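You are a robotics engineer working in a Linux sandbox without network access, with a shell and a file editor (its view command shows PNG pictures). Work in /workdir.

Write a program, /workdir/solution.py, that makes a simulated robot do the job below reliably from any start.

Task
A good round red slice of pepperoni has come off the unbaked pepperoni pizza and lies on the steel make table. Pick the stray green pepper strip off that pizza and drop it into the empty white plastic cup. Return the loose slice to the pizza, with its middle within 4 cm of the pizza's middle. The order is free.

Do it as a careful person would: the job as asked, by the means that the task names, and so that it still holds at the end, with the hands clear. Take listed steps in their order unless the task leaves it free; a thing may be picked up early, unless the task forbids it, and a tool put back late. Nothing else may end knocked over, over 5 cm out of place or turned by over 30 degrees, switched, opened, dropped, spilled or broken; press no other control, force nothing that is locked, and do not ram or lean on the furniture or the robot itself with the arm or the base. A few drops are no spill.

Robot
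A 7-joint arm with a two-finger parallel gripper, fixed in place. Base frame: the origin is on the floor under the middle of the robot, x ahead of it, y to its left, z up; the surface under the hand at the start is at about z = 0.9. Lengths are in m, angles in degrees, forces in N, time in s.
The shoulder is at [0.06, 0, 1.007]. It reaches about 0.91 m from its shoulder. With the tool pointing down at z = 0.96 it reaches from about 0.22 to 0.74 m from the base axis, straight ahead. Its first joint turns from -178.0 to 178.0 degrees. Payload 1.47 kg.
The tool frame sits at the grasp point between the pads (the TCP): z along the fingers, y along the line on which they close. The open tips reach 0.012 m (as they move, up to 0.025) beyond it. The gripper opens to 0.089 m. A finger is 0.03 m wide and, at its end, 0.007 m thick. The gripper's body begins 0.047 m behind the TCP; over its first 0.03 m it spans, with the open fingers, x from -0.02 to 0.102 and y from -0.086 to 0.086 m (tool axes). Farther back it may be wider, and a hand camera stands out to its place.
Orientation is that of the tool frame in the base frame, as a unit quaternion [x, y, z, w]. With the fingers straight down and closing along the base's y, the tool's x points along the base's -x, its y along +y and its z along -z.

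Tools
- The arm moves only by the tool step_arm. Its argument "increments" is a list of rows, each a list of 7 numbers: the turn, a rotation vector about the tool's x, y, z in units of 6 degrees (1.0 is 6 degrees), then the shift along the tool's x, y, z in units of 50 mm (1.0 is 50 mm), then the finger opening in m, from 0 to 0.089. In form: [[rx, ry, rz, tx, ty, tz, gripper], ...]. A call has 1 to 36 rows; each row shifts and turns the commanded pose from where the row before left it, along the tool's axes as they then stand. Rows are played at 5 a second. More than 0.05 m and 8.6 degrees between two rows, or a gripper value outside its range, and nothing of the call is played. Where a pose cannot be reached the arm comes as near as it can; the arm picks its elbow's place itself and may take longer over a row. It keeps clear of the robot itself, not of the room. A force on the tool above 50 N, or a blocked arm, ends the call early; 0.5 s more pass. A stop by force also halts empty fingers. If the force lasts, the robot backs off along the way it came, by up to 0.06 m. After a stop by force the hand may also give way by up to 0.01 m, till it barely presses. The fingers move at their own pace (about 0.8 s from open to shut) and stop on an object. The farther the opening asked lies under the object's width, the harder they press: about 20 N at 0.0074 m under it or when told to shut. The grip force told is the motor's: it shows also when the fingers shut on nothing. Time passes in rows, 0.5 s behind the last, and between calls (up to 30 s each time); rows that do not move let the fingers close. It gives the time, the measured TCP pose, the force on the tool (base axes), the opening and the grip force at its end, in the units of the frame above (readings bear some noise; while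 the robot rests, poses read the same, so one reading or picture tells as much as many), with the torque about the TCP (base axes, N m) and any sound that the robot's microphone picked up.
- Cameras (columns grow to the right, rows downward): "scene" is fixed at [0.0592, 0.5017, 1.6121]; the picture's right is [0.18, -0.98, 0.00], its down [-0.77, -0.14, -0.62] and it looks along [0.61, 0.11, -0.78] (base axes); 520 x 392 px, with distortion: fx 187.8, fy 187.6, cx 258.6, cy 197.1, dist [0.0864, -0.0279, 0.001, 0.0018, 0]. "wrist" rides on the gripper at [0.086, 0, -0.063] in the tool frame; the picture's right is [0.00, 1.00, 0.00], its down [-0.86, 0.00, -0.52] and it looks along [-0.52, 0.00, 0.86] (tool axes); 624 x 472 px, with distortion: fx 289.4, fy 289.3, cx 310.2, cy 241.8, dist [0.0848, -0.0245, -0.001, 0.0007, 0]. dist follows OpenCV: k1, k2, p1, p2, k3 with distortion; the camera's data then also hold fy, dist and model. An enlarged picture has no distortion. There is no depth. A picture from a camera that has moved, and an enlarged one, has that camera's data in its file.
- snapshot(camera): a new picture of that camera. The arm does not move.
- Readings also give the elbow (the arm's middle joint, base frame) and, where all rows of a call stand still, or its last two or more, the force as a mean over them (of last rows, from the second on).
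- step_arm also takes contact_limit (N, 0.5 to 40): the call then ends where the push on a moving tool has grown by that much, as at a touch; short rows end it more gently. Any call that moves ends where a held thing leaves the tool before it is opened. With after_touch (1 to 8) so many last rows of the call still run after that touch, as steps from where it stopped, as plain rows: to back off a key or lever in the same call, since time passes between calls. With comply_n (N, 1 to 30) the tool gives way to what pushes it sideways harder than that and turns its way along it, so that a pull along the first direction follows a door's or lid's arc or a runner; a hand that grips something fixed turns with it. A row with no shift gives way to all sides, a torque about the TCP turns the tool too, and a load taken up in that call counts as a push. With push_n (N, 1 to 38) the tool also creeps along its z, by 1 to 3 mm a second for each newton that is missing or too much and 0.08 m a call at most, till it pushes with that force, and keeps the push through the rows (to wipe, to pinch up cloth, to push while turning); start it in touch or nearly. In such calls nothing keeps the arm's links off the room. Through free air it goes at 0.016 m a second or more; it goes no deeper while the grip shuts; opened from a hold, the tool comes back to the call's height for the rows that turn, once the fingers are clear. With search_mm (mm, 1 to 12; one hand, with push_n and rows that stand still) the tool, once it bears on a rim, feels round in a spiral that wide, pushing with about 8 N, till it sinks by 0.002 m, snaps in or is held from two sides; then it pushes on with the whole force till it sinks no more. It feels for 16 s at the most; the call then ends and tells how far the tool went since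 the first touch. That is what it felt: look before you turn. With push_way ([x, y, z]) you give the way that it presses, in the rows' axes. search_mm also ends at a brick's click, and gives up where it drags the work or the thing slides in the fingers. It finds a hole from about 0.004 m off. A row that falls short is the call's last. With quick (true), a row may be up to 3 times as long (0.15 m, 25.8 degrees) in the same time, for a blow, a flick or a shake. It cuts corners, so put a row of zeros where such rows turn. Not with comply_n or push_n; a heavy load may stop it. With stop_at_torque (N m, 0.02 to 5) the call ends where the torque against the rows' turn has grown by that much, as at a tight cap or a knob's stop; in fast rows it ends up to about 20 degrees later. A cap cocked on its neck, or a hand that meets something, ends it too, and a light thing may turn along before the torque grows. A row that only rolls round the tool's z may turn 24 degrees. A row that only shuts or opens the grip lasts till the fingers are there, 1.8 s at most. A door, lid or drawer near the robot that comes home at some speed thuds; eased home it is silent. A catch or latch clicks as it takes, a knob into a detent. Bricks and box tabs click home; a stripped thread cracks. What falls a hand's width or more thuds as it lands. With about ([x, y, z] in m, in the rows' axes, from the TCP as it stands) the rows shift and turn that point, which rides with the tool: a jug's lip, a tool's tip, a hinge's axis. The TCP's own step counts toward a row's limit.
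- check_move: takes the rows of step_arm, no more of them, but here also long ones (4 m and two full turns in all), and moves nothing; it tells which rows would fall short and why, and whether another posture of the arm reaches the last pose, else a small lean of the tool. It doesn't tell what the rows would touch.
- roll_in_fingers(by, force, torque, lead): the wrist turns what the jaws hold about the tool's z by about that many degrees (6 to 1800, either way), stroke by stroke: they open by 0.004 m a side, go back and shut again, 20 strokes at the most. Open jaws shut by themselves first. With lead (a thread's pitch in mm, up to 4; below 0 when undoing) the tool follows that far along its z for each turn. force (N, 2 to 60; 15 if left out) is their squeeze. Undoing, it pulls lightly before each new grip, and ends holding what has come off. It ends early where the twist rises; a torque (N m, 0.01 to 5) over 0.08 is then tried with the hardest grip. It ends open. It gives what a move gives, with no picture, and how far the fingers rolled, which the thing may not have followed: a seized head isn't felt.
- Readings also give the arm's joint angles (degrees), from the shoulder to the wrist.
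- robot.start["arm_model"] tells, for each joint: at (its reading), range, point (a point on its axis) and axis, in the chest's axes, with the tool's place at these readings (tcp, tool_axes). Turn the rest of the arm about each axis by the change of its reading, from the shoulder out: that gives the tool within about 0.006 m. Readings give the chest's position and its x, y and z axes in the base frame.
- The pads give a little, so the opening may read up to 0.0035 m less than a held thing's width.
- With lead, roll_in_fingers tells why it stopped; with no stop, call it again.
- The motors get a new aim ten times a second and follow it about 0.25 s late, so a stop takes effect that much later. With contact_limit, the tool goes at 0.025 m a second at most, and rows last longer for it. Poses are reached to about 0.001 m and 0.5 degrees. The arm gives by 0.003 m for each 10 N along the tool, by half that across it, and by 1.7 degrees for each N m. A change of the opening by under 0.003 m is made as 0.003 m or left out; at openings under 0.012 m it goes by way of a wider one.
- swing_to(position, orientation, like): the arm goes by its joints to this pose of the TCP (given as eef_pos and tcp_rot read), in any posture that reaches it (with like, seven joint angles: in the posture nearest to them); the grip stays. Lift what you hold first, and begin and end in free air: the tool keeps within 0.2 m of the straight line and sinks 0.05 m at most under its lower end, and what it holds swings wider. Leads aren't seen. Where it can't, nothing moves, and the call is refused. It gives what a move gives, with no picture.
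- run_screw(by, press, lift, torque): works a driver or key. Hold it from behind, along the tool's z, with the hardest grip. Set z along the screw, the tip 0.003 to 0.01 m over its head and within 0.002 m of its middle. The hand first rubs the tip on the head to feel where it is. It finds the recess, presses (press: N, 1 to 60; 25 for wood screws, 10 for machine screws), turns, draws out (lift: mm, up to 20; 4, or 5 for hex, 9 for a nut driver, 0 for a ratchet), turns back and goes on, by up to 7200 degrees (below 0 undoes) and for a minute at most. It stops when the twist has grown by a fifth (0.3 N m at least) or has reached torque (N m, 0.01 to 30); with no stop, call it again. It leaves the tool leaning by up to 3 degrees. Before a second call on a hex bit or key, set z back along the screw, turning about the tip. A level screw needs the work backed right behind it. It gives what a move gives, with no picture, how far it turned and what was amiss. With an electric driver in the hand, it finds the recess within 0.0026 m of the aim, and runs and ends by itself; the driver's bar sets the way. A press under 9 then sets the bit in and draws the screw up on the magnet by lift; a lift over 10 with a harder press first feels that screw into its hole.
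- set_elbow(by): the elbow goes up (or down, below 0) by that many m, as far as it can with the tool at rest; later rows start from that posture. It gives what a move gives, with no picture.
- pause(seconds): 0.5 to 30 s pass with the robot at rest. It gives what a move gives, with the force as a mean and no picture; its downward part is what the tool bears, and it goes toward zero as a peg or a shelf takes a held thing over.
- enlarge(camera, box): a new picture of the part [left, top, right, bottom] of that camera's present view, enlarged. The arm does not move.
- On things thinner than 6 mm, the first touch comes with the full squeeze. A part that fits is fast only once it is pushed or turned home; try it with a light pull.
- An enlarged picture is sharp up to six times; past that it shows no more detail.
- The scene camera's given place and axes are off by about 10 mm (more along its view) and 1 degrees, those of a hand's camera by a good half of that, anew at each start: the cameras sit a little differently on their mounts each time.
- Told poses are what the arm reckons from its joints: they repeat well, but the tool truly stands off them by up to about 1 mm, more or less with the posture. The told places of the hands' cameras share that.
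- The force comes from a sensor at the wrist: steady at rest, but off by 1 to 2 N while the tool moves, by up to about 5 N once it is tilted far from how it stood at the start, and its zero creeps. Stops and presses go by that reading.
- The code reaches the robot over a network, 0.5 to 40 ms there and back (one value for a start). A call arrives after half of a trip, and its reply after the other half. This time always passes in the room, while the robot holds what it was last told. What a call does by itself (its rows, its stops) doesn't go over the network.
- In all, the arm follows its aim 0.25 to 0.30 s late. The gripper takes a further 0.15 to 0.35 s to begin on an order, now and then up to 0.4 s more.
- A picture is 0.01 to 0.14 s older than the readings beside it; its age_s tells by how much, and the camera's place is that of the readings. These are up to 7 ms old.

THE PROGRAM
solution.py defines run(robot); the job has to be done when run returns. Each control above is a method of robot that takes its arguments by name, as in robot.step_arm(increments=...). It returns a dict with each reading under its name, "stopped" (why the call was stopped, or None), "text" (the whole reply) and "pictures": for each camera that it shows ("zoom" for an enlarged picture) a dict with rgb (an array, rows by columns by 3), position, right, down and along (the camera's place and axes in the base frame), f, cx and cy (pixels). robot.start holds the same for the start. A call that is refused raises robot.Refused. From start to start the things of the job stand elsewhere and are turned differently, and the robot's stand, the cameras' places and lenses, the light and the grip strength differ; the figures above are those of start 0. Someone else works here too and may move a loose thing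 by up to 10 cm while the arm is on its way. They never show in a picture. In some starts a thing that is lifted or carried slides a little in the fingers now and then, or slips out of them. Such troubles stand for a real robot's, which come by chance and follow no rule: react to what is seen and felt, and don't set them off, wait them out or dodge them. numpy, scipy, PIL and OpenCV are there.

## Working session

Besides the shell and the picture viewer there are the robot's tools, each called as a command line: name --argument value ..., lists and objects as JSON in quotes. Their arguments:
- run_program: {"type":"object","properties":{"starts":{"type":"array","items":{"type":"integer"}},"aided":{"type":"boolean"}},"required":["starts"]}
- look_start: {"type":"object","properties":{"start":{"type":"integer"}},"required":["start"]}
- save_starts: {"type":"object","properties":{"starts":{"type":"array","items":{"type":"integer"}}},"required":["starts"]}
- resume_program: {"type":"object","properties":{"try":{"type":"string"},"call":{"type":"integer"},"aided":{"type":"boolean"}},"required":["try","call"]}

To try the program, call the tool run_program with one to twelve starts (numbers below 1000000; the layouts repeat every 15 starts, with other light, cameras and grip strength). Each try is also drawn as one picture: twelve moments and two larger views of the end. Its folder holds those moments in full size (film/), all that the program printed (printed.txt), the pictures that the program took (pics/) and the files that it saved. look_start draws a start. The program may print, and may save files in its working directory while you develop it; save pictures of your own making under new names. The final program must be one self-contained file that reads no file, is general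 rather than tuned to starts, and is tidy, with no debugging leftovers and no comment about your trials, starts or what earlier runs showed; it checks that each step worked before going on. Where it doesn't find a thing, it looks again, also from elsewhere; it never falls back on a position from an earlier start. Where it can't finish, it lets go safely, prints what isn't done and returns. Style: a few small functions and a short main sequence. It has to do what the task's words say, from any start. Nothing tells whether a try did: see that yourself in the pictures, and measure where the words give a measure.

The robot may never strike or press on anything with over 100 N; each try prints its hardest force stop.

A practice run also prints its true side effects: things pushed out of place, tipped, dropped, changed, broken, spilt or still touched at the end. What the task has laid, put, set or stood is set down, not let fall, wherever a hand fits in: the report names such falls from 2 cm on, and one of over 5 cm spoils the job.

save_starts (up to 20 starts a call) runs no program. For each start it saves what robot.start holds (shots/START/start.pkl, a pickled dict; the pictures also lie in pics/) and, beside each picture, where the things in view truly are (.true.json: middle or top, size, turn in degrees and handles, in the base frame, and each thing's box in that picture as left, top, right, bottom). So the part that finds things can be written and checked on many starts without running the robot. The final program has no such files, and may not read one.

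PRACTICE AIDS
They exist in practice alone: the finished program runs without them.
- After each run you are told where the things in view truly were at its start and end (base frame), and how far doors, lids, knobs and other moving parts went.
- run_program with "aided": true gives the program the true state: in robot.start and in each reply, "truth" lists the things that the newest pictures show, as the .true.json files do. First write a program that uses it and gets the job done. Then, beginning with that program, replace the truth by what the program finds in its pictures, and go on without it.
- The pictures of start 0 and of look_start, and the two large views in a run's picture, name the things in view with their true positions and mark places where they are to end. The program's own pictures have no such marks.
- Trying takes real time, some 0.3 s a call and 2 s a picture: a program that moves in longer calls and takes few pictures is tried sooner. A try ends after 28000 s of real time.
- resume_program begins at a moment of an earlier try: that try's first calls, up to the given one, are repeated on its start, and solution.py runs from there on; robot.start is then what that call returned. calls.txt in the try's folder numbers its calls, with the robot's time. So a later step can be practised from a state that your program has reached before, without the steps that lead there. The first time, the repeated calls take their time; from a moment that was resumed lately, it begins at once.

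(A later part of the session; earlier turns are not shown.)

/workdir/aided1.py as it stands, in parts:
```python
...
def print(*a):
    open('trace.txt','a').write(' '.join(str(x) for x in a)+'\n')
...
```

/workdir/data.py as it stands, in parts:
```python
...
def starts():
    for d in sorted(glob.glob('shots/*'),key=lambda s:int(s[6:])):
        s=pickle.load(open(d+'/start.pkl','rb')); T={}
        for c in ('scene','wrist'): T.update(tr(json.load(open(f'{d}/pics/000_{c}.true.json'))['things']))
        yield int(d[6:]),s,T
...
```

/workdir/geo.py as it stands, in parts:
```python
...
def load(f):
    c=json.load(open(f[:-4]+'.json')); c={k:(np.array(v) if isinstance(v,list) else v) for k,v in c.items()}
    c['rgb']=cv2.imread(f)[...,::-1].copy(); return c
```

```bash
cd /workdir && ls && cat aided1.py && cat see.py
```

```text
agg.py
aided1.py
cm.py
data.py
geo.py
ov.py
ov_s0.png
ov_s1.png
ov_w0.png
ov_w1.png
pics
runs
see.py
sheet.png
sheet.py
shots
solution.py
start0
t1.py
t2.py
t3.py
tr.py
import json
import numpy as np
from scipy.spatial.transform import Rotation as Rot
np.set_printoptions(precision=4,suppress=True)
TABLE_Z=0.9
def print(*a):
    open('trace.txt','a').write(' '.join(str(x) for x in a)+'\n')
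def tip_reach(gap):
    return float(np.interp(gap,[0.02,0.03,0.04,0.05,0.06,0.07,0.089],[0.0254,0.025,0.0243,0.0231,0.0214,0.0192,0.0125]))
def wrap(a): return (a+180)%360-180
class Hand:
    def __init__(s,robot):
        s.robot,s.now=robot,robot.start
        s.shoulder=np.array(robot.start['chest position'])+robot.start['arm_model']['point'][0]
        s.gap=0.089; s.twist=s.now['joint angles'][6]; s.sync(); s.log=[]
    def azimuth(s,p): return np.degrees(np.arctan2(p[1]-s.shoulder[1],p[0]-s.shoulder[0]))
    def frame(s,p,twist,lean): return Rot.from_euler('ZYXZ'[:3],[s.azimuth(p),-lean,180],degrees=True)*Rot.from_euler('z',twist,degrees=True)
    def sync(s):
        s.pos,s.rot=np.array(s.now['eef_pos']),Rot.from_quat(s.now['tcp_rot'])
        z=Rot.from_euler('z',-s.azimuth(s.pos),degrees=True).apply(s.rot.apply([0,0,1]))
        s.lean=np.degrees(np.arctan2(z[0],-z[2]))
        t=np.degrees((s.frame(s.pos,0,s.lean).inv()*s.rot).as_rotvec()[2])
        s.twist+=wrap(t-s.twist)
    def lean_for(s,p):
        d,h=np.hypot(*(p[:2]-s.shoulder[:2])),p[2]-s.shoulder[2]
        for t in np.radians(np.arange(0,61)):
            if np.hypot(d-0.247*np.sin(t)-0.076*np.cos(t),h+0.247*np.cos(t)-0.076*np.sin(t))<0.62: break
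        return np.degrees(t)
    def go(s,p,twist=None,lean=None,gap=None,step=0.035,**k):
        p=np.array(p,float)
        twist=s.twist if twist is None else twist
        lean=s.lean_for(p) if lean is None else lean
        if gap is not None: s.gap=gap
        a=np.array([*s.pos,s.twist,s.lean]);b=np.array([*p,twist,lean])
        turn=np.hypot(abs(twist-s.twist-wrap(s.azimuth(p)-s.azimuth(s.pos))),abs(lean-s.lean))
        n=int(np.ceil(max(np.linalg.norm(p-s.pos)/step,turn/6,1)))
        rows=[]
        for q in np.linspace(a,b,n+1)[1:]:
            R=s.frame(q[:3],q[3],q[4])
            rows.append([*((s.rot.inv()*R).as_rotvec(degrees=True)/6).tolist(),*(s.rot.inv().apply(q[:3]-s.pos)/0.05).tolist(),s.gap])
            s.pos,s.rot=q[:3],R
        s.twist,s.lean=twist,lean
        for i in range(0,n,36):
            s.now=l=s.robot.step_arm(increments=rows[i:i+36],**k)
            if l['stopped']: s.sync(); break
        print('go',p,round(twist),round(lean),'->',l['eef_pos'],'t',l['clock'],'F',l['force'],'gap',l['finger_gap'],l['gripper_force'],(l['stopped'] or '')[:90],l['joint angles'])
        print('    T',[(t['name'][:8],t['centre']) for t in l['truth'] if t['name'] in ('green pepper strip','pepperoni slice','cheese cup','unbaked pepperoni pizza')])
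        return l['stopped']
    def snap(s,tag,cam='wrist'):
        r=s.robot.snapshot(camera=cam)
        s.T={t['name']:t for t in r['truth']}|{k:v for k,v in getattr(s,'T',{}).items() if k not in [t['name'] for t in r['truth']]}
        s.log.append(dict(tag=tag,cam=cam,pos=s.now['eef_pos'],rot=s.now['tcp_rot'],gap=s.now['finger_gap'],clock=s.now['clock'],truth=r['truth']))
        json.dump(s.log,open('log.json','w'))
        print(tag,[(k[:8],s.T[k]['centre'],s.T[k].get('tilt')) for k in ('green pepper strip','pepperoni slice','cheese cup','unbaked pepperoni pizza') if k in s.T], list(r.keys()) if len(s.log)==1 else '')
    def c(s,n): return np.array(s.T[n]['centre'])
    def over(s,xy,z):
        d=np.array(xy[:2])-s.shoulder[:2]; d/=np.linalg.norm(d)
        s.go([*(np.array(xy[:2])-0.03*d),z],0,31)
def run(robot):
    h=Hand(robot); h.T={t['name']:t for t in robot.start['truth']}
    ST,SL,CUP,PZ='green pepper strip','pepperoni slice','cheese cup','unbaked pepperoni pizza'
    h.over(h.c(PZ),1.10); h.snap('pizza')
    h.over(h.c(CUP),1.10); h.snap('cup')
    st=h.c(ST); tw=min((wrap(h.azimuth(st)-h.T[ST]['yaw']+k) for k in (0,180)),key=abs)
    h.go([*st[:2],1.08],tw,0,0.089); h.go([*st[:2],0.99],tw,0,0.089); h.snap('strip_hover')
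    st=h.c(ST)
    h.go([*st[:2],0.955],tw,0,0.036); h.snap('strip_low')
    st=h.c(ST)
    h.go([*st[:2],0.942],tw,0)
    h.go([*st[:2],0.93],tw,0,step=0.0005,contact_limit=2)
    h.go(h.pos+[0,0,0.0015],tw,0)
    h.go(h.pos,tw,0,0.013)
    h.go(h.pos+[0,0,0.02],tw,0,step=0.01); h.snap('strip_held')
    h.go(h.pos*[1,1,0]+[0,0,1.06],tw,0)
    for i in range(1):
        c=h.c(CUP); L=h.lean_for(np.array([*c[:2],1.055]))
        ax=h.frame(c,0,L).apply([0,0,1])
        h.go(np.array([*c[:2],1.03])-0.025*ax,0,L); h.snap('cup_hover')
    c=h.c(CUP); h.go(np.array([*c[:2],1.03])-0.025*ax,0,L)
    h.go(np.array([*c[:2],0.99-np.interp(L,[0,30],[0.04,0.015])])-0.025*ax,0,L,step=0.01,contact_limit=3); h.snap('cup_in')
    h.go(h.pos,0,L,0.025)
    h.go(np.array([*c[:2],1.03])-0.025*ax,0,L)
    h.over(h.c(CUP),1.08); h.go(h.pos,0,31,0.089); h.snap('cup_after')
    h.over(h.c(CUP),1.17); h.snap('cup_after_high')
    sl=h.c(SL); d=sl-h.c(CUP); tw=np.clip(wrap(h.azimuth(sl)-np.degrees(np.arctan2(d[1],d[0]))),-150,150)
    h.go([*sl[:2],1.08],tw,0);h.go([*sl[:2],0.99],tw,0); h.snap('slice_hover')
    sl=h.c(SL)
    h.go([*sl[:2],0.94],tw,0,0.06); h.snap('slice_low')
    sl=h.c(SL)
    h.go([*sl[:2],0.927],tw,0)
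    h.go([*sl[:2],0.91],tw,0,step=0.001,contact_limit=2)
    h.go(h.pos+[0,0,0.002],tw,0)
    h.go(h.pos,tw,0,0.036)
    h.go(h.pos+[0,0,0.03],tw,0,step=0.01); h.snap('slice_held')
    h.go(h.pos*[1,1,0]+[0,0,1.04],tw,0)
    pz=h.c(PZ)
    h.go([*pz[:2],1.04],tw,0); h.go([*pz[:2],0.96],tw,0); h.snap('slice_over')
    h.go([*pz[:2],0.942],tw,0)
    h.go([*pz[:2],0.93],tw,0,step=0.0005,contact_limit=2)
    h.go(h.pos+[0,0,0.001],tw,0)
    h.go(h.pos,tw,0,0.06)
    h.go(h.pos+[0,0,0.06],tw,0,step=0.02); h.snap('placed')
    h.go(h.pos,tw,0,0.089)
    h.over(h.c(PZ),1.10); h.snap('end')
import cv2
import numpy as np
from scipy.spatial.transform import Rotation as Rot

TABLE_Z = 0.9
PIZZA_R, PIZZA_TOP = 0.143, TABLE_Z + 0.015
CUP_R, CUP_TOP = 0.05, TABLE_Z + 0.09
SLICE_R = 0.022
OPEN = 0.089

def tip_reach(gap):
    return float(np.interp(gap, [0.02, 0.03, 0.04, 0.05, 0.06, 0.07, 0.089],
                           [0.0254, 0.025, 0.0243, 0.0231, 0.0214, 0.0192, 0.0125]))

def lens(cam):
    return np.array([[cam["f"], 0, cam["cx"]], [0, cam["fy"], cam["cy"]], [0, 0, 1]]), np.array(cam["dist"], float)

def axes(cam):
    return np.array([cam["right"], cam["down"], cam["along"]], float)

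def project(cam, points):
    x, y, depth = np.moveaxis((points - cam["position"]) @ axes(cam).T, -1, 0)
    x, y = x / np.maximum(depth, 1e-3), y / np.maximum(depth, 1e-3)
    k1, k2, p1, p2, _ = cam["dist"]
    r2 = x * x + y * y
    bend = 1 + k1 * r2 + k2 * r2 * r2
    u = cam["cx"] + cam["f"] * (x * bend + 2 * p1 * x * y + p2 * (r2 + 2 * x * x))
    v = cam["cy"] + cam["fy"] * (y * bend + 2 * p2 * x * y + p1 * (r2 + 2 * y * y))
    return np.where(r2 < 3, u, -9), v

def log_colour(rgb):
    return np.log(cv2.GaussianBlur(rgb.astype(np.float32), (0, 0), 0.8) + 8)

def colour_cast(cam):
    logs = log_colour(cam["rgb"]).reshape(-1, 3)
    tints = (logs - logs[:, 1:2])[(logs[:, 1] > 4) & (logs[:, 1] < 5.4)]
    cast = np.zeros(3, np.float32)
    for spread in (0.3, 0.15, 0.08):
        near = np.abs(tints - cast).max(axis=1) < spread
        if near.any():
            cast = np.median(tints[near], axis=0)
    return cast

TIP = np.array([0.015, 0.0475, 0.0125])

def mount_error(cam, pos, rot):
    """How far the hand camera is off its told place (tool axes), from the open fingertips."""
    dark = cv2.GaussianBlur(cam["rgb"], (0, 0), 1).max(axis=2) < 45
    dark = cv2.morphologyEx(dark.astype(np.uint8), cv2.MORPH_OPEN, np.ones((7, 7), np.uint8))
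    labels = cv2.connectedComponents(dark)[1]
    across, offsets = [], []
    for side in (-1, 1):
        tip = pos + rot.apply(TIP * [1, side, 1])
        u, v = (int(c) for c in project(cam, tip))
        finger = np.zeros_like(labels)
        finger[v - 45:v + 70, u - 65:u + 65] = labels[v - 45:v + 70, u - 65:u + 65]
        finger = finger == max(np.bincount(finger.ravel(), minlength=2)[1:].argmax() + 1, 1)
        top = finger.any(axis=1).argmax()
        columns = np.flatnonzero(finger[top + 4])
        if top <= v - 45 or not 15 < len(columns) < 45:
            return None
        ray = np.append(cv2.undistortPoints(np.float32([[[columns.mean(), top]]]), *lens(cam)), 1) @ axes(cam)
        across.append(np.eye(3) - np.outer(ray, ray) / (ray @ ray))
        offsets.append(across[-1] @ (tip - cam["position"]))
    error = np.linalg.solve(sum(across), sum(offsets))
    misfit = np.linalg.norm(across[0] @ error - offsets[0])
    return rot.inv().apply(error) if misfit < 0.003 and np.linalg.norm(error) < 0.03 else None


class Plan:
    """A picture redrawn as a square map of the level plane at height z."""

    def __init__(self, cam, centre, half, z):
        self.res = max(0.001, half / 250)
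        steps = np.arange(-half, half, self.res)
        self.xy = np.stack(np.meshgrid(centre[0] + steps, centre[1] + steps, indexing="ij"), axis=-1)
        u, v = project(cam, np.dstack([self.xy, np.full(self.xy.shape[:2], z)]))
        rows, columns = cam["rgb"].shape[:2]
        logs = cv2.remap(log_colour(cam["rgb"]) - cam["cast"], u.astype(np.float32), v.astype(np.float32),
                         cv2.INTER_LINEAR, borderMode=cv2.BORDER_REPLICATE)
        self.inside = (u >= 0) & (u < columns - 1) & (v >= 0) & (v < rows - 1)
        r, self.light, b = np.moveaxis(logs, -1, 0)
        r, b = r - self.light, b - self.light
        self.lit = self.inside & (logs.max(axis=2) > 3.85)
        self.red = self.inside & (r + 0.6 * b > 0.2) & (self.lit | (r > 0.35))
        self.green = self.inside & (r < -0.17) & (b < -0.15)
        self.dough = self.lit & (b < -0.09) & (r > -0.06) & (r < 0.6) & ~self.red
        self.grey = self.lit & (np.abs(r) < 0.15) & (np.abs(b) < 0.15)

    def offsets(self, radius):
        n = int(radius / self.res) + 1
        steps = np.arange(-n, n + 1) * self.res
        return steps[:, None] + 1j * steps

    def share(self, mask, inner, outer):
        """For every place, the mean of mask over a ring around it."""
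        radius = np.abs(self.offsets(outer))
        ring = np.float32((radius >= inner) & (radius <= outer))
        return cv2.filter2D(np.float32(mask), -1, ring / ring.sum(), borderType=cv2.BORDER_CONSTANT)

    def distance(self, point):
        return np.linalg.norm(self.xy - point[:2], axis=-1)

    def peak(self, score, least):
        best = np.unravel_index(score.argmax(), score.shape)
        global LAST; LAST=score[best]
        if score[best] < least:
            return None
        return self.xy[(score > score[best] - 0.01) & (self.distance(self.xy[best]) < 0.01)].mean(axis=0)


def find_pizza(cam, near, span):
    plan = Plan(cam, near, span + PIZZA_R + 0.03, PIZZA_TOP)
    food = plan.dough | plan.red
    sign = np.float32(food) - (plan.lit & ~food)
    score = plan.share(sign, PIZZA_R - 0.025, PIZZA_R) - plan.share(sign, PIZZA_R, PIZZA_R + 0.025)
    seen, red, dough = (plan.share(m, 0, 0.12) for m in (plan.lit, plan.red, plan.dough))
    topped = (red > 0.1 * seen) & (dough > 0.4 * seen) & (red + dough > 0.85 * seen) & (seen > 0.4)
    return plan.peak(score * topped * (plan.distance(near) < span), 0.4)


def find_cup(cam, near, span):
    plan = Plan(cam, near, span + CUP_R + 0.02, CUP_TOP)
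    light = cv2.GaussianBlur(plan.light, (0, 0), 1)
    slope = np.gradient(light, axis=0) + 1j * np.gradient(light, axis=1)
    edges = slope ** 2 / (np.abs(slope) ** 2 + (8 * plan.res) ** 2) * plan.inside
    offsets = plan.offsets(CUP_R + 0.006)
    ring = np.exp(-((np.abs(offsets) - CUP_R + 0.001) / 0.002) ** 2)
    ring = ring / ring.sum() * np.exp(2j * np.angle(offsets))
    score = sum(cv2.filter2D(np.float32(part(edges)), -1, np.float32(part(ring))) for part in (np.real, np.imag))
    coloured = plan.share(plan.lit & ~plan.grey, 0, CUP_R - 0.004)
    white = plan.share(plan.grey, CUP_R - 0.006, CUP_R - 0.001)
    return plan.peak(score * (coloured < 0.15) * (white > 0.5) * (plan.distance(near) < span), 0.25)


def find_slice(cam, near, span, z=TABLE_Z + 0.003):
    plan = Plan(cam, near, span + 0.05, z)
    score = plan.share(np.float32(plan.red) - (plan.lit & ~plan.red), 0, SLICE_R)
    on_steel = plan.share(plan.red | plan.dough, SLICE_R + 0.01, SLICE_R + 0.025) < 0.2
    return plan.peak(score * on_steel * (plan.distance(near) < span), 0.5)


def find_strip(cam, near, span, z):
    plan = Plan(cam, near, span + 0.04, z)
    count, labels = cv2.connectedComponents(cv2.morphologyEx(np.uint8(plan.green), cv2.MORPH_OPEN, np.ones((3, 3), np.uint8)))
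    found = []
    for label in range(1, count):
        centre, size, angle = cv2.minAreaRect(np.float32(plan.xy[labels == label]))
        if 0.035 < max(size) < 0.075 and min(size) < 0.03 and np.linalg.norm(np.array(centre) - near[:2]) < span:
            found.append((np.array(centre), angle + 90 * (size[1] > size[0]), size))
    return min(found, key=lambda f: np.linalg.norm(f[0] - near[:2]), default=None)
```

```bash
cd /workdir && cat data.py geo.py t2.py t3.py sheet.py tr.py agg.py; ls runs; ls runs/002 | head -30; cat solution.py
```

```text
import json,glob,pickle,numpy as np
from geo import load
N={'green pepper strip':'strip','pepperoni slice':'slice','cheese cup':'cup','unbaked pepperoni pizza':'pizza'}
def tr(L): return {N[t['name']]:t for t in L if t['name'] in N}
def starts():
    for d in sorted(glob.glob('shots/*'),key=lambda s:int(s[6:])):
        s=pickle.load(open(d+'/start.pkl','rb')); T={}
        for c in ('scene','wrist'): T.update(tr(json.load(open(f'{d}/pics/000_{c}.true.json'))['things']))
        yield int(d[6:]),s,T
def runs(pat='00[34]'):
    for d in sorted(glob.glob(f'runs/{pat}_*')):
        L=json.load(open(d+'/log.json')); F=sorted(glob.glob(d+'/pics/*.png'))
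        w0=load(F[1]); out=[]
        for l,f in zip(L,F[2:]):
            if l['cam']=='wrist': out.append((l,load(f),tr(l['truth'])))
        yield d[5:],w0,out
import json,cv2,numpy as np
def load(f):
    c=json.load(open(f[:-4]+'.json')); c={k:(np.array(v) if isinstance(v,list) else v) for k,v in c.items()}
    c['rgb']=cv2.imread(f)[...,::-1].copy(); return c
import see,sys
from see import *; from data import *
np.set_printoptions(precision=1,suppress=True,linewidth=220)
def e(p,t): return '   --   ' if p is None else '%3.0f,%3.0f'%tuple((p-np.array(t['centre'][:2]))*1000)
def sc(): return '(%.2f)'%see.LAST
print('starts: pizza, slice, cup per camera')
for s,d,T in starts():
    o=[]
    for c in ('scene','wrist'):
        cam=d['pictures'][c]; cam['cast']=colour_cast(cam); n=np.array([0.3,0.1])
        o+=['|',e(find_pizza(cam,n,0.65),T['pizza'])+sc(),e(find_slice(cam,n,0.65),T['slice'])+sc(),e(find_cup(cam,n,0.65),T['cup'])+sc()]
    print(s,*o)
for name,w0,pics in runs():
    cast=colour_cast(w0); E=[]
    for l,c,T in pics:
        c['cast']=cast
        if l['gap']>0.088: E.append(mount_error(c,np.array(l['pos']),Rot.from_quat(l['rot'])))
    G=np.array([x for x in E if x is not None]); err=np.median(G,axis=0)
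    o=[]
    for l,c,T in pics:
        c['position']=c['position']+Rot.from_quat(l['rot']).apply(err); t=l['tag']; n=np.array(l['pos'][:2])
        if t in('pizza','slice_over'): o.append(t[:7]+':'+e(find_pizza(c,n,0.15),T['pizza'])+sc())
        if t in('cup','cup_hover','cup_after_high'): o.append(t[:7]+':'+e(find_cup(c,n,0.15),T['cup'])+sc())
        if t in('slice_hover','slice_low'): o.append(t[6:]+':'+e(find_slice(c,n,0.15),T['slice'])+sc())
        if t in('strip_hover','strip_low'):
            f=find_strip(c,n,0.15,0.919); o.append('st:'+(e(f[0],T['strip'])+' %.0f'%((f[1]+51+90)%180-90) if f else '--'))
    print(name[4:],len(G),len(E),err*1000,np.abs(G-err).max()*1000//0.1/10,*o)
import see
from see import *; from data import *
np.set_printoptions(precision=1,suppress=True,linewidth=220)
R=list(runs())
for tip in ([0.015,0.0475,0.0125],[0.012,0.0475,0.0125],[0.011,0.0475,0.0125],[0.012,0.0468,0.0125],[0.012,0.0482,0.0125]):
    see.TIP=np.array(tip); A={};ER=[]
    for name,w0,pics in R:
        cast=colour_cast(w0)
        E=[mount_error(c,np.array(l['pos']),Rot.from_quat(l['rot'])) for l,c,T in pics if l['gap']>0.088]
        err=np.median([x for x in E if x is not None],axis=0); ER.append(err)
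        for l,c,T in pics:
            r=Rot.from_quat(l['rot']); c=dict(c,cast=cast,position=c['position']+r.apply(err)); t=l['tag']; n=np.array(l['pos'][:2])
            if t in('cup','cup_hover'): p,q=find_cup(c,n,0.1),T['cup']
            elif t in('slice_hover','slice_low'): p,q=find_slice(c,n,0.05),T['slice']
            elif t in('strip_low',): p,q=find_strip(c,n,0.05,0.918)[0],T['strip']
            else: continue
            A.setdefault(t,[]).append(r.inv().apply([*(p-q['centre'][:2]),0])[:2]*1000)
    print(tip,np.mean(ER,0)*1000,*[f'{k} {np.mean(v,0)}±{np.std(v,0)}' for k,v in A.items()])
for name,w0,pics in R:
    o=[]
    for l,c,T in pics:
        if l['tag'] in('cup','cup_after','cup_after_high'):
            c=dict(c,cast=colour_cast(w0)); n=find_cup(c,np.array(l['pos'][:2]),0.1)
            L=log_colour(c['rgb']); st=np.arange(-0.045,0.045,0.001); xy=np.stack(np.meshgrid(st,st),-1)
            u,v=project(c,np.dstack([xy+n,np.full(xy.shape[:2],0.908)]))
            m=cv2.remap(L,np.float32(u),np.float32(v),1); g=cv2.GaussianBlur(m[...,1]-(m[...,0]+m[...,2])/2,(0,0),1.5)[np.linalg.norm(xy,axis=-1)<0.042]
            o.append('%s %.3f'%(l['tag'],np.percentile(g,98)-np.median(g)))
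    print(name,*o)
import sys,glob,cv2,numpy as np
def sheet(files,out,n=4,w=468):
    ims=[]
    for f in files:
        a=cv2.imread(f) if isinstance(f,str) else f
        a=cv2.resize(a,(w,int(w*472/624)),interpolation=cv2.INTER_AREA)
        if isinstance(f,str): cv2.putText(a,f.split('/')[1][:14]+' '+f.split('/')[-1][:5],(3,14),0,0.5,(0,255,255),1)
        ims.append(a)
    while len(ims)%n: ims.append(np.zeros_like(ims[0]))
    cv2.imwrite(out,np.vstack([np.hstack(ims[i:i+n]) for i in range(0,len(ims),n)]))
if __name__=='__main__':
    sheet(sys.argv[1:],'sheet.png',w=400)
import sys,re
L=open(sys.argv[1]).read().split('\n')
a,b=int(sys.argv[2]),int(sys.argv[3])
out=[]
for i,l in enumerate(L):
    if l.startswith('go'):
        m=re.search(r'-> (\[.*?\]) t (\S+) F (\[.*?\]) gap (\S+) (\S+) (.*)\[',l)
        T=eval(L[i+1][6:]);T=dict(T)
        out.append(f"{len(out)} {m[1]} t{m[2]} F{m[3]} g{m[4]} {m[5]} st{T.get('green pe')} sl{T.get('pepperon')} {m[6][:70]}")
print('\n'.join(out[a:b]))
import json,glob,sys,numpy as np
for f in sorted(glob.glob(f'runs/{sys.argv[1]}_*/res.json')):
    R=json.load(open(f)); print(f)
    for k in sorted({(r['up'],r['ask']) for r in R}):
        q=[r for r in R if (r['up'],r['ask'])==k]
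        ch=[any(abs(x[0]-k[1]*1000)>1.5 or x[1]>4 for x in r['r'][:3]) for r in q]
        print(' ',k,' '.join(('C' if c else '.')+('L' if not r['a'] else 'd' if not r['b'] else '+') for c,r in zip(ch,q)),'Fz %.1f grip %.1f maxgrip %.1f'%(np.median([r['r'][1][2] for r in q]),np.median([r['r'][2][1] for r in q]),max(x[1] for r in q for x in r['r'])))
002_start0
003_start0
004_start1
004_start10
004_start11
004_start13
004_start16
004_start2
004_start3
004_start4
004_start6
004_start7
005_start1
005_start4
005_start7
006_start2
006_start4
007_start1
007_start4
008_start1
008_start4
009_start1
009_start4
010_start1
010_start2
010_start4
011_start1
011_start2
011_start4
import json
import numpy as np
from scipy.spatial.transform import Rotation as Rot
np.set_printoptions(precision=4,suppress=True)
TABLE_Z=0.9
def print(*a):
    open('trace.txt','a').write(' '.join(str(x) for x in a)+'\n')
def tip_reach(gap):
    return float(np.interp(gap,[0.02,0.03,0.04,0.05,0.06,0.07,0.089],[0.0254,0.025,0.0243,0.0231,0.0214,0.0192,0.0125]))
def wrap(a): return (a+180)%360-180
class Hand:
    def __init__(s,robot):
        s.robot,s.now=robot,robot.start
        s.shoulder=np.array(robot.start['chest position'])+robot.start['arm_model']['point'][0]
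        s.gap=0.089; s.twist=s.now['joint angles'][6]; s.sync(); s.log=[]
    def azimuth(s,p): return np.degrees(np.arctan2(p[1]-s.shoulder[1],p[0]-s.shoulder[0]))
    def frame(s,p,twist,lean): return Rot.from_euler('ZYXZ'[:3],[s.azimuth(p),-lean,180],degrees=True)*Rot.from_euler('z',twist,degrees=True)
    def sync(s):
        s.pos,s.rot=np.array(s.now['eef_pos']),Rot.from_quat(s.now['tcp_rot'])
        z=Rot.from_euler('z',-s.azimuth(s.pos),degrees=True).apply(s.rot.apply([0,0,1]))
        s.lean=np.degrees(np.arctan2(z[0],-z[2]))
        t=np.degrees((s.frame(s.pos,0,s.lean).inv()*s.rot).as_rotvec()[2])
        s.twist+=wrap(t-s.twist)
    def lean_for(s,p):
        d,h=np.hypot(*(p[:2]-s.shoulder[:2])),p[2]-s.shoulder[2]
        for t in np.radians(np.arange(0,61)):
            if np.hypot(d-0.247*np.sin(t)-0.076*np.cos(t),h+0.247*np.cos(t)-0.076*np.sin(t))<0.62: break
        return np.degrees(t)
    def go(s,p,twist=None,lean=None,gap=None,step=0.035,**k):
        p=np.array(p,float)
        twist=s.twist if twist is None else twist
        lean=s.lean_for(p) if lean is None else lean
        if gap is not None: s.gap=gap
        a=np.array([*s.pos,s.twist,s.lean]);b=np.array([*p,twist,lean])
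        turn=np.hypot(abs(twist-s.twist-wrap(s.azimuth(p)-s.azimuth(s.pos))),abs(lean-s.lean))
        n=int(np.ceil(max(np.linalg.norm(p-s.pos)/step,turn/6,1)))
        rows=[]
        for q in np.linspace(a,b,n+1)[1:]:
            R=s.frame(q[:3],q[3],q[4])
            rows.append([*((s.rot.inv()*R).as_rotvec(degrees=True)/6).tolist(),*(s.rot.inv().apply(q[:3]-s.pos)/0.05).tolist(),s.gap])
            s.pos,s.rot=q[:3],R
        s.twist,s.lean=twist,lean
        for i in range(0,n,36):
            s.now=l=s.robot.step_arm(increments=rows[i:i+36],**k)
            if l['stopped']: s.sync(); break
        print('go',p,round(twist),round(lean),'->',l['eef_pos'],'t',l['clock'],'F',l['force'],'gap',l['finger_gap'],l['gripper_force'],(l['stopped'] or '')[:90],l['joint angles'])
        print('    T',[(t['name'][:8],t['centre']) for t in l['truth'] if t['name'] in ('green pepper strip','pepperoni slice','cheese cup','unbaked pepperoni pizza')])
        return l['stopped']
    def snap(s,tag,cam='wrist'):
        r=s.robot.snapshot(camera=cam)
        s.T={t['name']:t for t in r['truth']}|{k:v for k,v in getattr(s,'T',{}).items() if k not in [t['name'] for t in r['truth']]}
        s.log.append(dict(tag=tag,cam=cam,pos=s.now['eef_pos'],rot=s.now['tcp_rot'],gap=s.now['finger_gap'],clock=s.now['clock'],truth=r['truth']))
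        json.dump(s.log,open('log.json','w'))
        print(tag,[(k[:8],s.T[k]['centre'],s.T[k].get('tilt')) for k in ('green pepper strip','pepperoni slice','cheese cup','unbaked pepperoni pizza') if k in s.T], list(r.keys()) if len(s.log)==1 else '')
    def c(s,n): return np.array(s.T[n]['centre'])
    def over(s,xy,z):
        d=np.array(xy[:2])-s.shoulder[:2]; d/=np.linalg.norm(d)
        s.go([*(np.array(xy[:2])-0.03*d),z],0,31)

def run(robot):
    h=Hand(robot); h.T={t['name']:t for t in robot.start['truth']}
    SL,CUP='pepperoni slice','cheese cup'
    def sl(): return np.array([t for t in h.now['truth'] if t['name']==SL][0]['centre'])
    s0=sl(); d=s0-h.c(CUP); tw=np.clip(wrap(h.azimuth(s0)-np.degrees(np.arctan2(d[1],d[0]))),-150,150)
    h.go([*s0[:2],1.1],tw,0)
    res=[]
    def rd(): return [h.now['finger_gap']*1000,h.now['gripper_force'],h.now['force'][2],*h.now['moment'][:2]]
    for i in range(6):
      for up in (0.0012,0.0,-0.0012):
       for ask in (0.0415,0.040):
        s=sl()
        h.go([*s[:2],0.926],tw,0,0.052)
        h.go([*s[:2],0.91],tw,0,step=0.001,contact_limit=2)
        h.go(h.pos+[0,0,up],tw,0); h.go(h.pos,tw,0,ask); r=[rd()]
        h.now=robot.pause(seconds=0.5); r+=[rd()]
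        x=h.go(h.pos+[0,0,0.02],tw,0,step=0.005); r+=[rd()]; a=sl()[2]>0.91; b=None
        if a:
            x=h.go(s0*[1,1,0]+[-0.07,-0.02,h.pos[2]],tw,0,step=0.02); x=h.go(np.array([*s0[:2],h.pos[2]]),tw,0,step=0.02); r+=[rd()]; b=bool(sl()[2]>0.91)
        res.append(dict(up=up,ask=ask,r=r,a=bool(a),b=b)); json.dump(res,open('res.json','w'))
        h.go(h.pos*[1,1,0]+[0,0,0.926],tw,0,step=0.01);h.go(h.pos,tw,0,0.052)ls: cannot access 'runs/002': No such file or directory
```

View /workdir/start0/pics/000_scene.png

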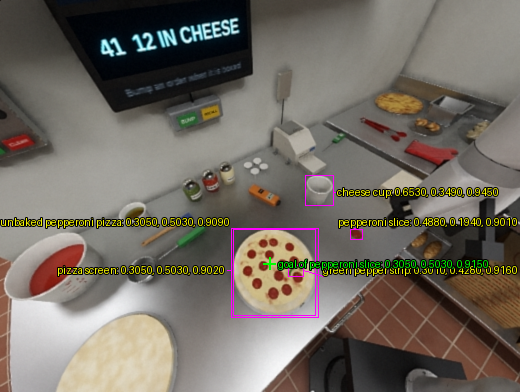

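```bash
cd /workdir && ls runs/004_start1 runs/004_start1/pics | head -60; python3 sheet.py runs/004_start3/pics/*wrist.png; python3 - <<'E'
from data import *
for s,d,T in starts():
    if s<15: print(s, d['eef_pos'], np.round(d['joint angles']), {k:np.round(v['centre'][:2],3).tolist() for k,v in T.items()})
E
```

```text
runs/004_start1:
calls.txt
film
film.png
log.json
pics
printed.txt
solution.py
trace.txt

runs/004_start1/pics:
000_scene.json
000_scene.png
000_wrist.json
000_wrist.png
002_wrist.json
002_wrist.png
005_wrist.json
005_wrist.png
009_wrist.json
009_wrist.png
011_wrist.json
011_wrist.png
018_wrist.json
018_wrist.png
022_wrist.json
022_wrist.png
025_wrist.json
025_wrist.png
031_wrist.json
031_wrist.png
034_wrist.json
034_wrist.png
038_wrist.json
038_wrist.png
040_wrist.json
040_wrist.png
047_wrist.json
047_wrist.png
052_wrist.json
052_wrist.png
059_wrist.json
059_wrist.png
063_wrist.json
063_wrist.png
0 [0.3226, 0.2216, 1.2505] [  44.  -15.   -3.   84.   -1.  111. -139.] {'strip': [0.301, 0.428], 'cup': [0.653, 0.349], 'slice': [0.488, 0.194], 'pizza': [0.305, 0.503]}
1 [0.2003, 0.344, 1.2164] [  66.  -14.    1.   89.    0.  104. -112.] {'strip': [0.355, 0.387], 'cup': [0.686, 0.263], 'slice': [0.568, 0.316], 'pizza': [0.358, 0.462]}
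2 [0.3162, 0.0494, 1.2747] [  66.  -33.  -27.   87.  -17.  122. -145.] {'strip': [0.324, 0.348], 'cup': [0.622, 0.27], 'slice': [0.571, 0.142], 'pizza': [0.327, 0.422]}
3 [0.2954, 0.1232, 1.2041] [  62.  -37.  -18.  107.  -11.  108. -136.] {'strip': [0.175, 0.497], 'cup': [0.576, 0.483], 'slice': [0.399, 0.405], 'pizza': [0.178, 0.571]}
4 [0.2872, 0.4015, 1.1814] [  57.    1.    4.   80.   -0.   99. -120.] {'strip': [0.263, 0.461], 'cup': [0.551, 0.292], 'slice': [0.524, 0.145], 'pizza': [0.266, 0.535]}
5 [0.2261, 0.2275, 1.2921] [  53.  -20.    1.   80.    0.  120. -126.] {'strip': [0.218, 0.453], 'cup': [0.619, 0.282], 'slice': [0.463, 0.149], 'pizza': [0.222, 0.528]}
6 [0.3133, 0.0661, 1.3006] [  70.  -28.  -28.   79.  -16.  126. -144.] {'strip': [0.204, 0.402], 'cup': [0.696, 0.294], 'slice': [0.53, 0.182], 'pizza': [0.208, 0.477]}
7 [0.2943, 0.1273, 1.3002] [  62.  -24.  -18.   79.   -9.  123. -140.] {'strip': [0.321, 0.421], 'cup': [0.51, 0.147], 'slice': [0.582, 0.271], 'pizza': [0.324, 0.496]}
8 [0.29, 0.1361, 1.211] [  58.  -34.  -15.  105.   -9.  108. -137.] {'strip': [0.257, 0.344], 'cup': [0.675, 0.222], 'slice': [0.496, 0.085], 'pizza': [0.261, 0.418]}
9 [0.2127, 0.3288, 1.2846] [  64.   -6.    1.   69.    0.  118. -115.] {'strip': [0.288, 0.384], 'cup': [0.644, 0.213], 'slice': [0.478, 0.06], 'pizza': [0.291, 0.458]}
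10 [0.3189, -0.0305, 1.2923] [-89. -38.  33.  80.  26. 131. 136.] {'strip': [0.323, 0.419], 'cup': [0.746, 0.303], 'slice': [0.571, 0.182], 'pizza': [0.327, 0.494]}
11 [0.3834, 0.0776, 1.2127] [  71.  -29.  -36.   96.  -18.  108. -147.] {'strip': [0.167, 0.365], 'cup': [0.396, 0.273], 'slice': [0.525, 0.165], 'pizza': [0.17, 0.439]}
12 [0.299, 0.1145, 1.2652] [  67.  -30.  -21.   90.  -12.  118. -137.] {'strip': [0.224, 0.377], 'cup': [0.539, 0.125], 'slice': [0.461, 0.248], 'pizza': [0.228, 0.451]}
13 [0.2108, 0.2415, 1.2895] [  54.  -20.    3.   80.    1.  120. -123.] {'strip': [0.157, 0.515], 'cup': [0.496, 0.482], 'slice': [0.323, 0.247], 'pizza': [0.16, 0.589]}
14 [0.1282, 0.2932, 1.2913] [  76.  -17.    1.   78.    0.  119. -103.] {'strip': [0.261, 0.459], 'cup': [0.582, 0.185], 'slice': [0.396, 0.163], 'pizza': [0.264, 0.533]}
```

View /workdir/sheet.png

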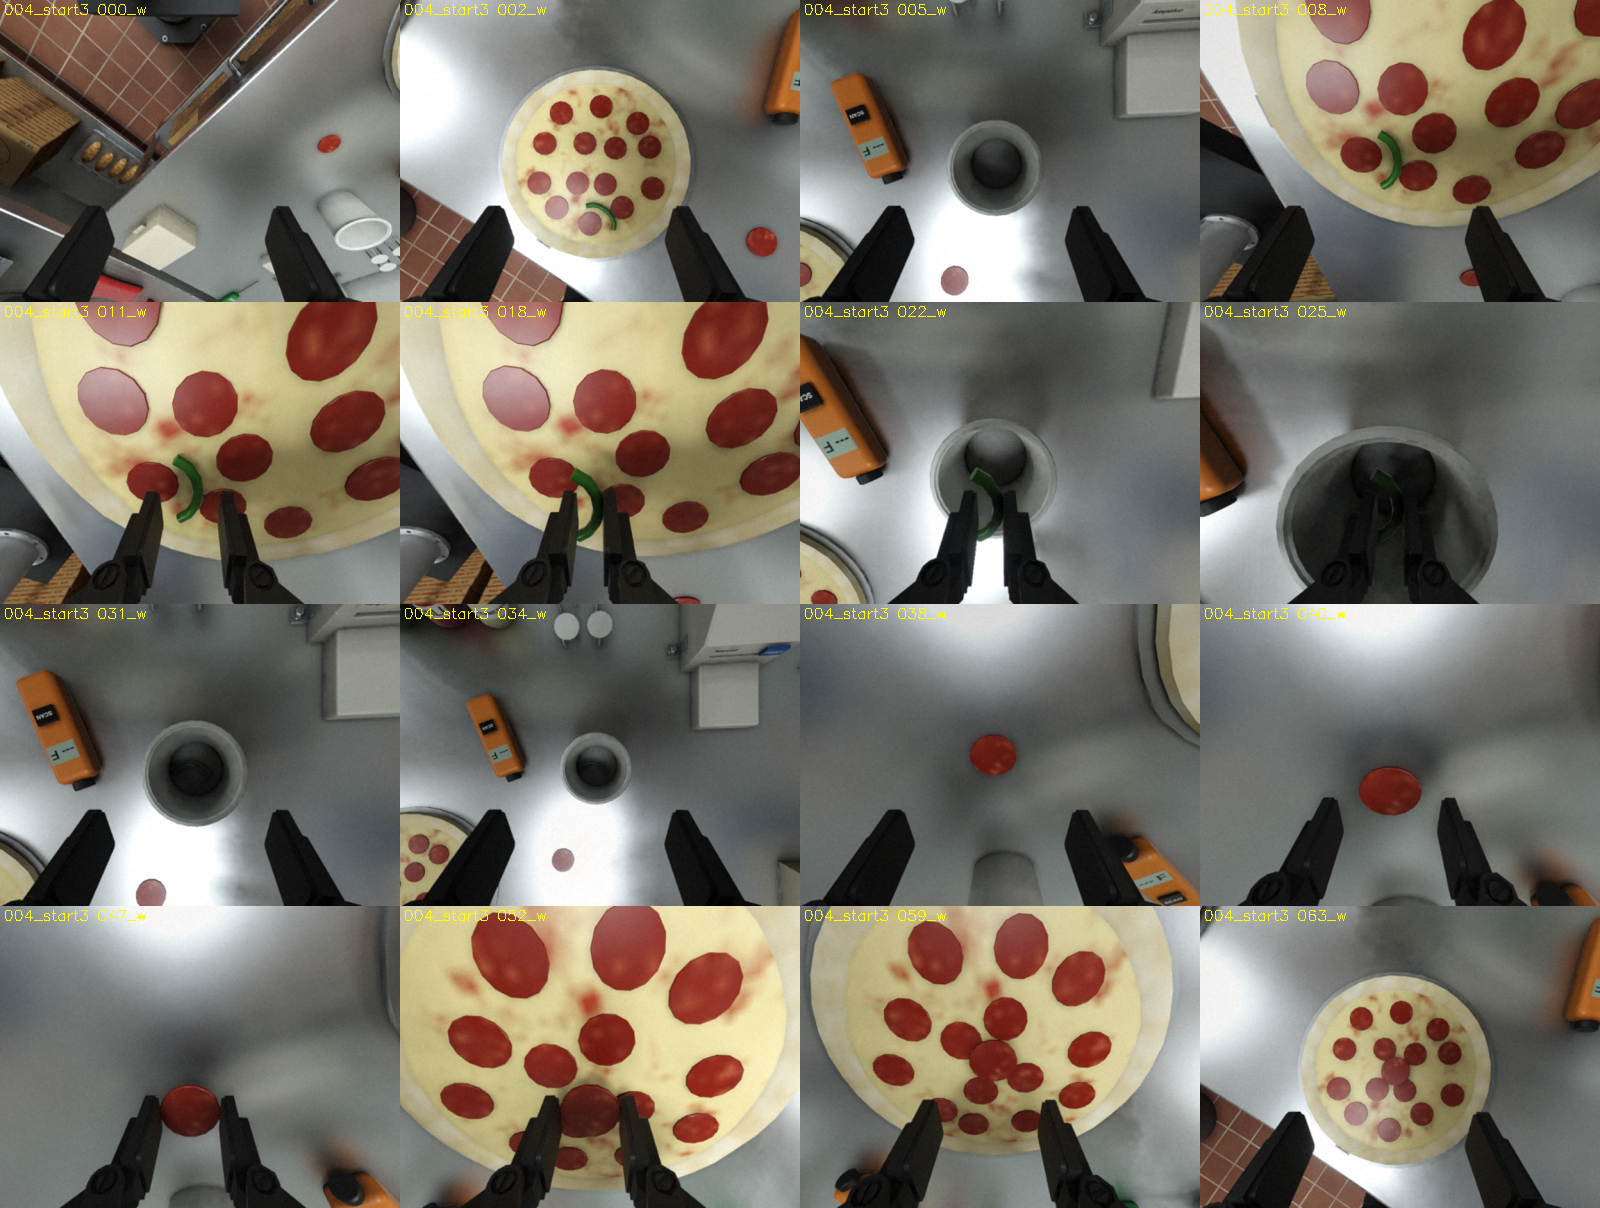

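```bash
cd /workdir && python3 - <<'E'
import json,glob,numpy as np
H=[];L=[]
for f in sorted(glob.glob('runs/01[01]_*/res.json')):
    for r in json.load(open(f)):
        if r['ask']!=0.04: continue
        (H if r['a'] else L).append(r['r'][2][:2])
        if r['a']: (H if r['b'] else L).append(r['r'][3][:2])
print('held',np.round(sorted(H,key=lambda x:x[1]),2).tolist())
print('lost',np.round(sorted(L,key=lambda x:x[1]),2).tolist())
E
cat runs/011_start4/printed.txt | tail -5; grep -c . runs/011_start4/trace.txt; grep -o "the held.\{0,80\}" runs/011_start4/trace.txt | sort | uniq -c; python3 -c "
import pickle;s=pickle.load(open('shots/0/start.pkl','rb'));print(s.keys());print({k:(v if k!='rgb' else v.shape) for k,v in s['pictures']['wrist'].items()})"; python3 --version
```

```text
held [[40.0, 0.4], [40.3, 0.6], [40.0, 0.6], [40.0, 0.6], [40.4, 0.7], [39.2, 0.7], [39.7, 0.8], [39.7, 0.8], [40.0, 0.8], [39.7, 0.8], [40.3, 0.8], [40.3, 0.8], [40.3, 0.8], [40.0, 0.8], [40.6, 0.8], [40.4, 0.8], [40.4, 0.8], [40.0, 0.9], [40.6, 0.9], [40.3, 0.9], [40.4, 0.9], [40.0, 1.0], [40.0, 1.0], [39.7, 1.0], [39.2, 1.0], [40.4, 1.0], [40.4, 1.0], [38.8, 1.0], [40.3, 1.1], [40.6, 1.1], [39.0, 1.1], [40.4, 1.1], [40.4, 1.1], [40.0, 1.2], [40.0, 1.2], [40.6, 1.2], [39.7, 1.2], [40.3, 1.2], [40.6, 1.2], [40.4, 1.2], [40.4, 1.2], [39.6, 1.2], [40.4, 1.2], [39.7, 1.3], [40.0, 1.3], [39.7, 1.3], [39.1, 1.3], [40.3, 1.3], [39.7, 1.3], [40.3, 1.3], [40.0, 1.3], [39.0, 1.3], [40.0, 1.3], [39.6, 1.3], [38.8, 1.3], [39.7, 1.4], [39.7, 1.4], [40.0, 1.4], [40.3, 1.4], [39.7, 1.4], [40.3, 1.4], [40.3, 1.4], [40.3, 1.4], [40.8, 1.4], [40.4, 1.4], [40.0, 1.5], [39.7, 1.5], [39.7, 1.5], [40.3, 1.5], [40.3, 1.5], [40.3, 1.5], [40.0, 1.5], [38.8, 1.5], [39.6, 1.5], [39.2, 1.5], [39.2, 1.5], [39.1, 1.6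], [40.3, 1.7], [40.8, 1.7], [40.0, 1.8], [40.0, 1.8], [39.6, 1.9], [40.8, 1.9], [39.6, 2.0], [40.3, 2.1], [37.2, 2.5], [38.8, 2.6], [37.2, 2.7]]
lost [[38.7, 0.0], [40.0, 0.0], [41.9, 0.0], [48.6, 0.0], [40.0, 0.0], [40.0, 0.0], [39.7, 0.1], [40.0, 0.1], [39.7, 0.1], [38.8, 0.1], [40.6, 1.1], [40.8, 1.3]]
614
      1 the held thing left the tool; the commanded pose is now the measured one [11.9, 5.4, 5.5
      1 the held thing left the tool; the commanded pose is now the measured one [12.3, -9.3, 5.
      1 the held thing left the tool; the commanded pose is now the measured one [12.3, 5.4, 5.4
      1 the held thing left the tool; the commanded pose is now the measured one [13.3, 5.6, 4.3
      1 the held thing left the tool; the commanded pose is now the measured one [14.0, 3.0, 3.5
      1 the held thing left the tool; the commanded pose is now the measured one [15.6, 5.7, 2.0
      1 the held thing left the tool; the commanded pose is now the measured one [18.3, 5.5, -1.
      1 the held thing left the tool; the commanded pose is now the measured one [19.7, 5.7, -2.
      1 the held thing left the tool; the commanded pose is now the measured one [21.6, 5.5, -4.
      1 the held thing left the tool; the commanded pose is now the measured one [22.3, 4.6, -5.
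      1 the held thing left the tool; the commanded pose is now the measured one [22.4, 4.5, -5.
      1 the held thing left the tool; the commanded pose is now the measured one [23.1, 5.6, -5.
      1 the held thing left the tool; the commanded pose is now the measured one [23.8, 5.6, -6.
      1 the held thing left the tool; the commanded pose is now the measured one [23.9, 5.6, -6.
dict_keys(['stopped', 'text', 'clock', 'eef_pos', 'tcp_rot', 'force', 'moment', 'finger_gap', 'gripper_force', 'joint angles', 'elbow', 'chest position', 'chest axes', 'pictures', 'arm_model'])
{'position': array([0.2366, 0.221 , 1.3138]), 'right': array([-0.0016,  1.    ,  0.0012]), 'down': array([8.551e-01, 8.000e-04, 5.184e-01]), 'along': array([ 0.5184,  0.002 , -0.8551]), 'f': 289.4, 'cx': 310.2, 'cy': 241.8, 'fy': 289.3, 'dist': array([ 0.0848, -0.0245, -0.001 ,  0.0007,  0.    ]), 'model': 'radial', 'age_s': 0.036, 'rgb': (472, 624, 3)}
Python 3.13.15
```

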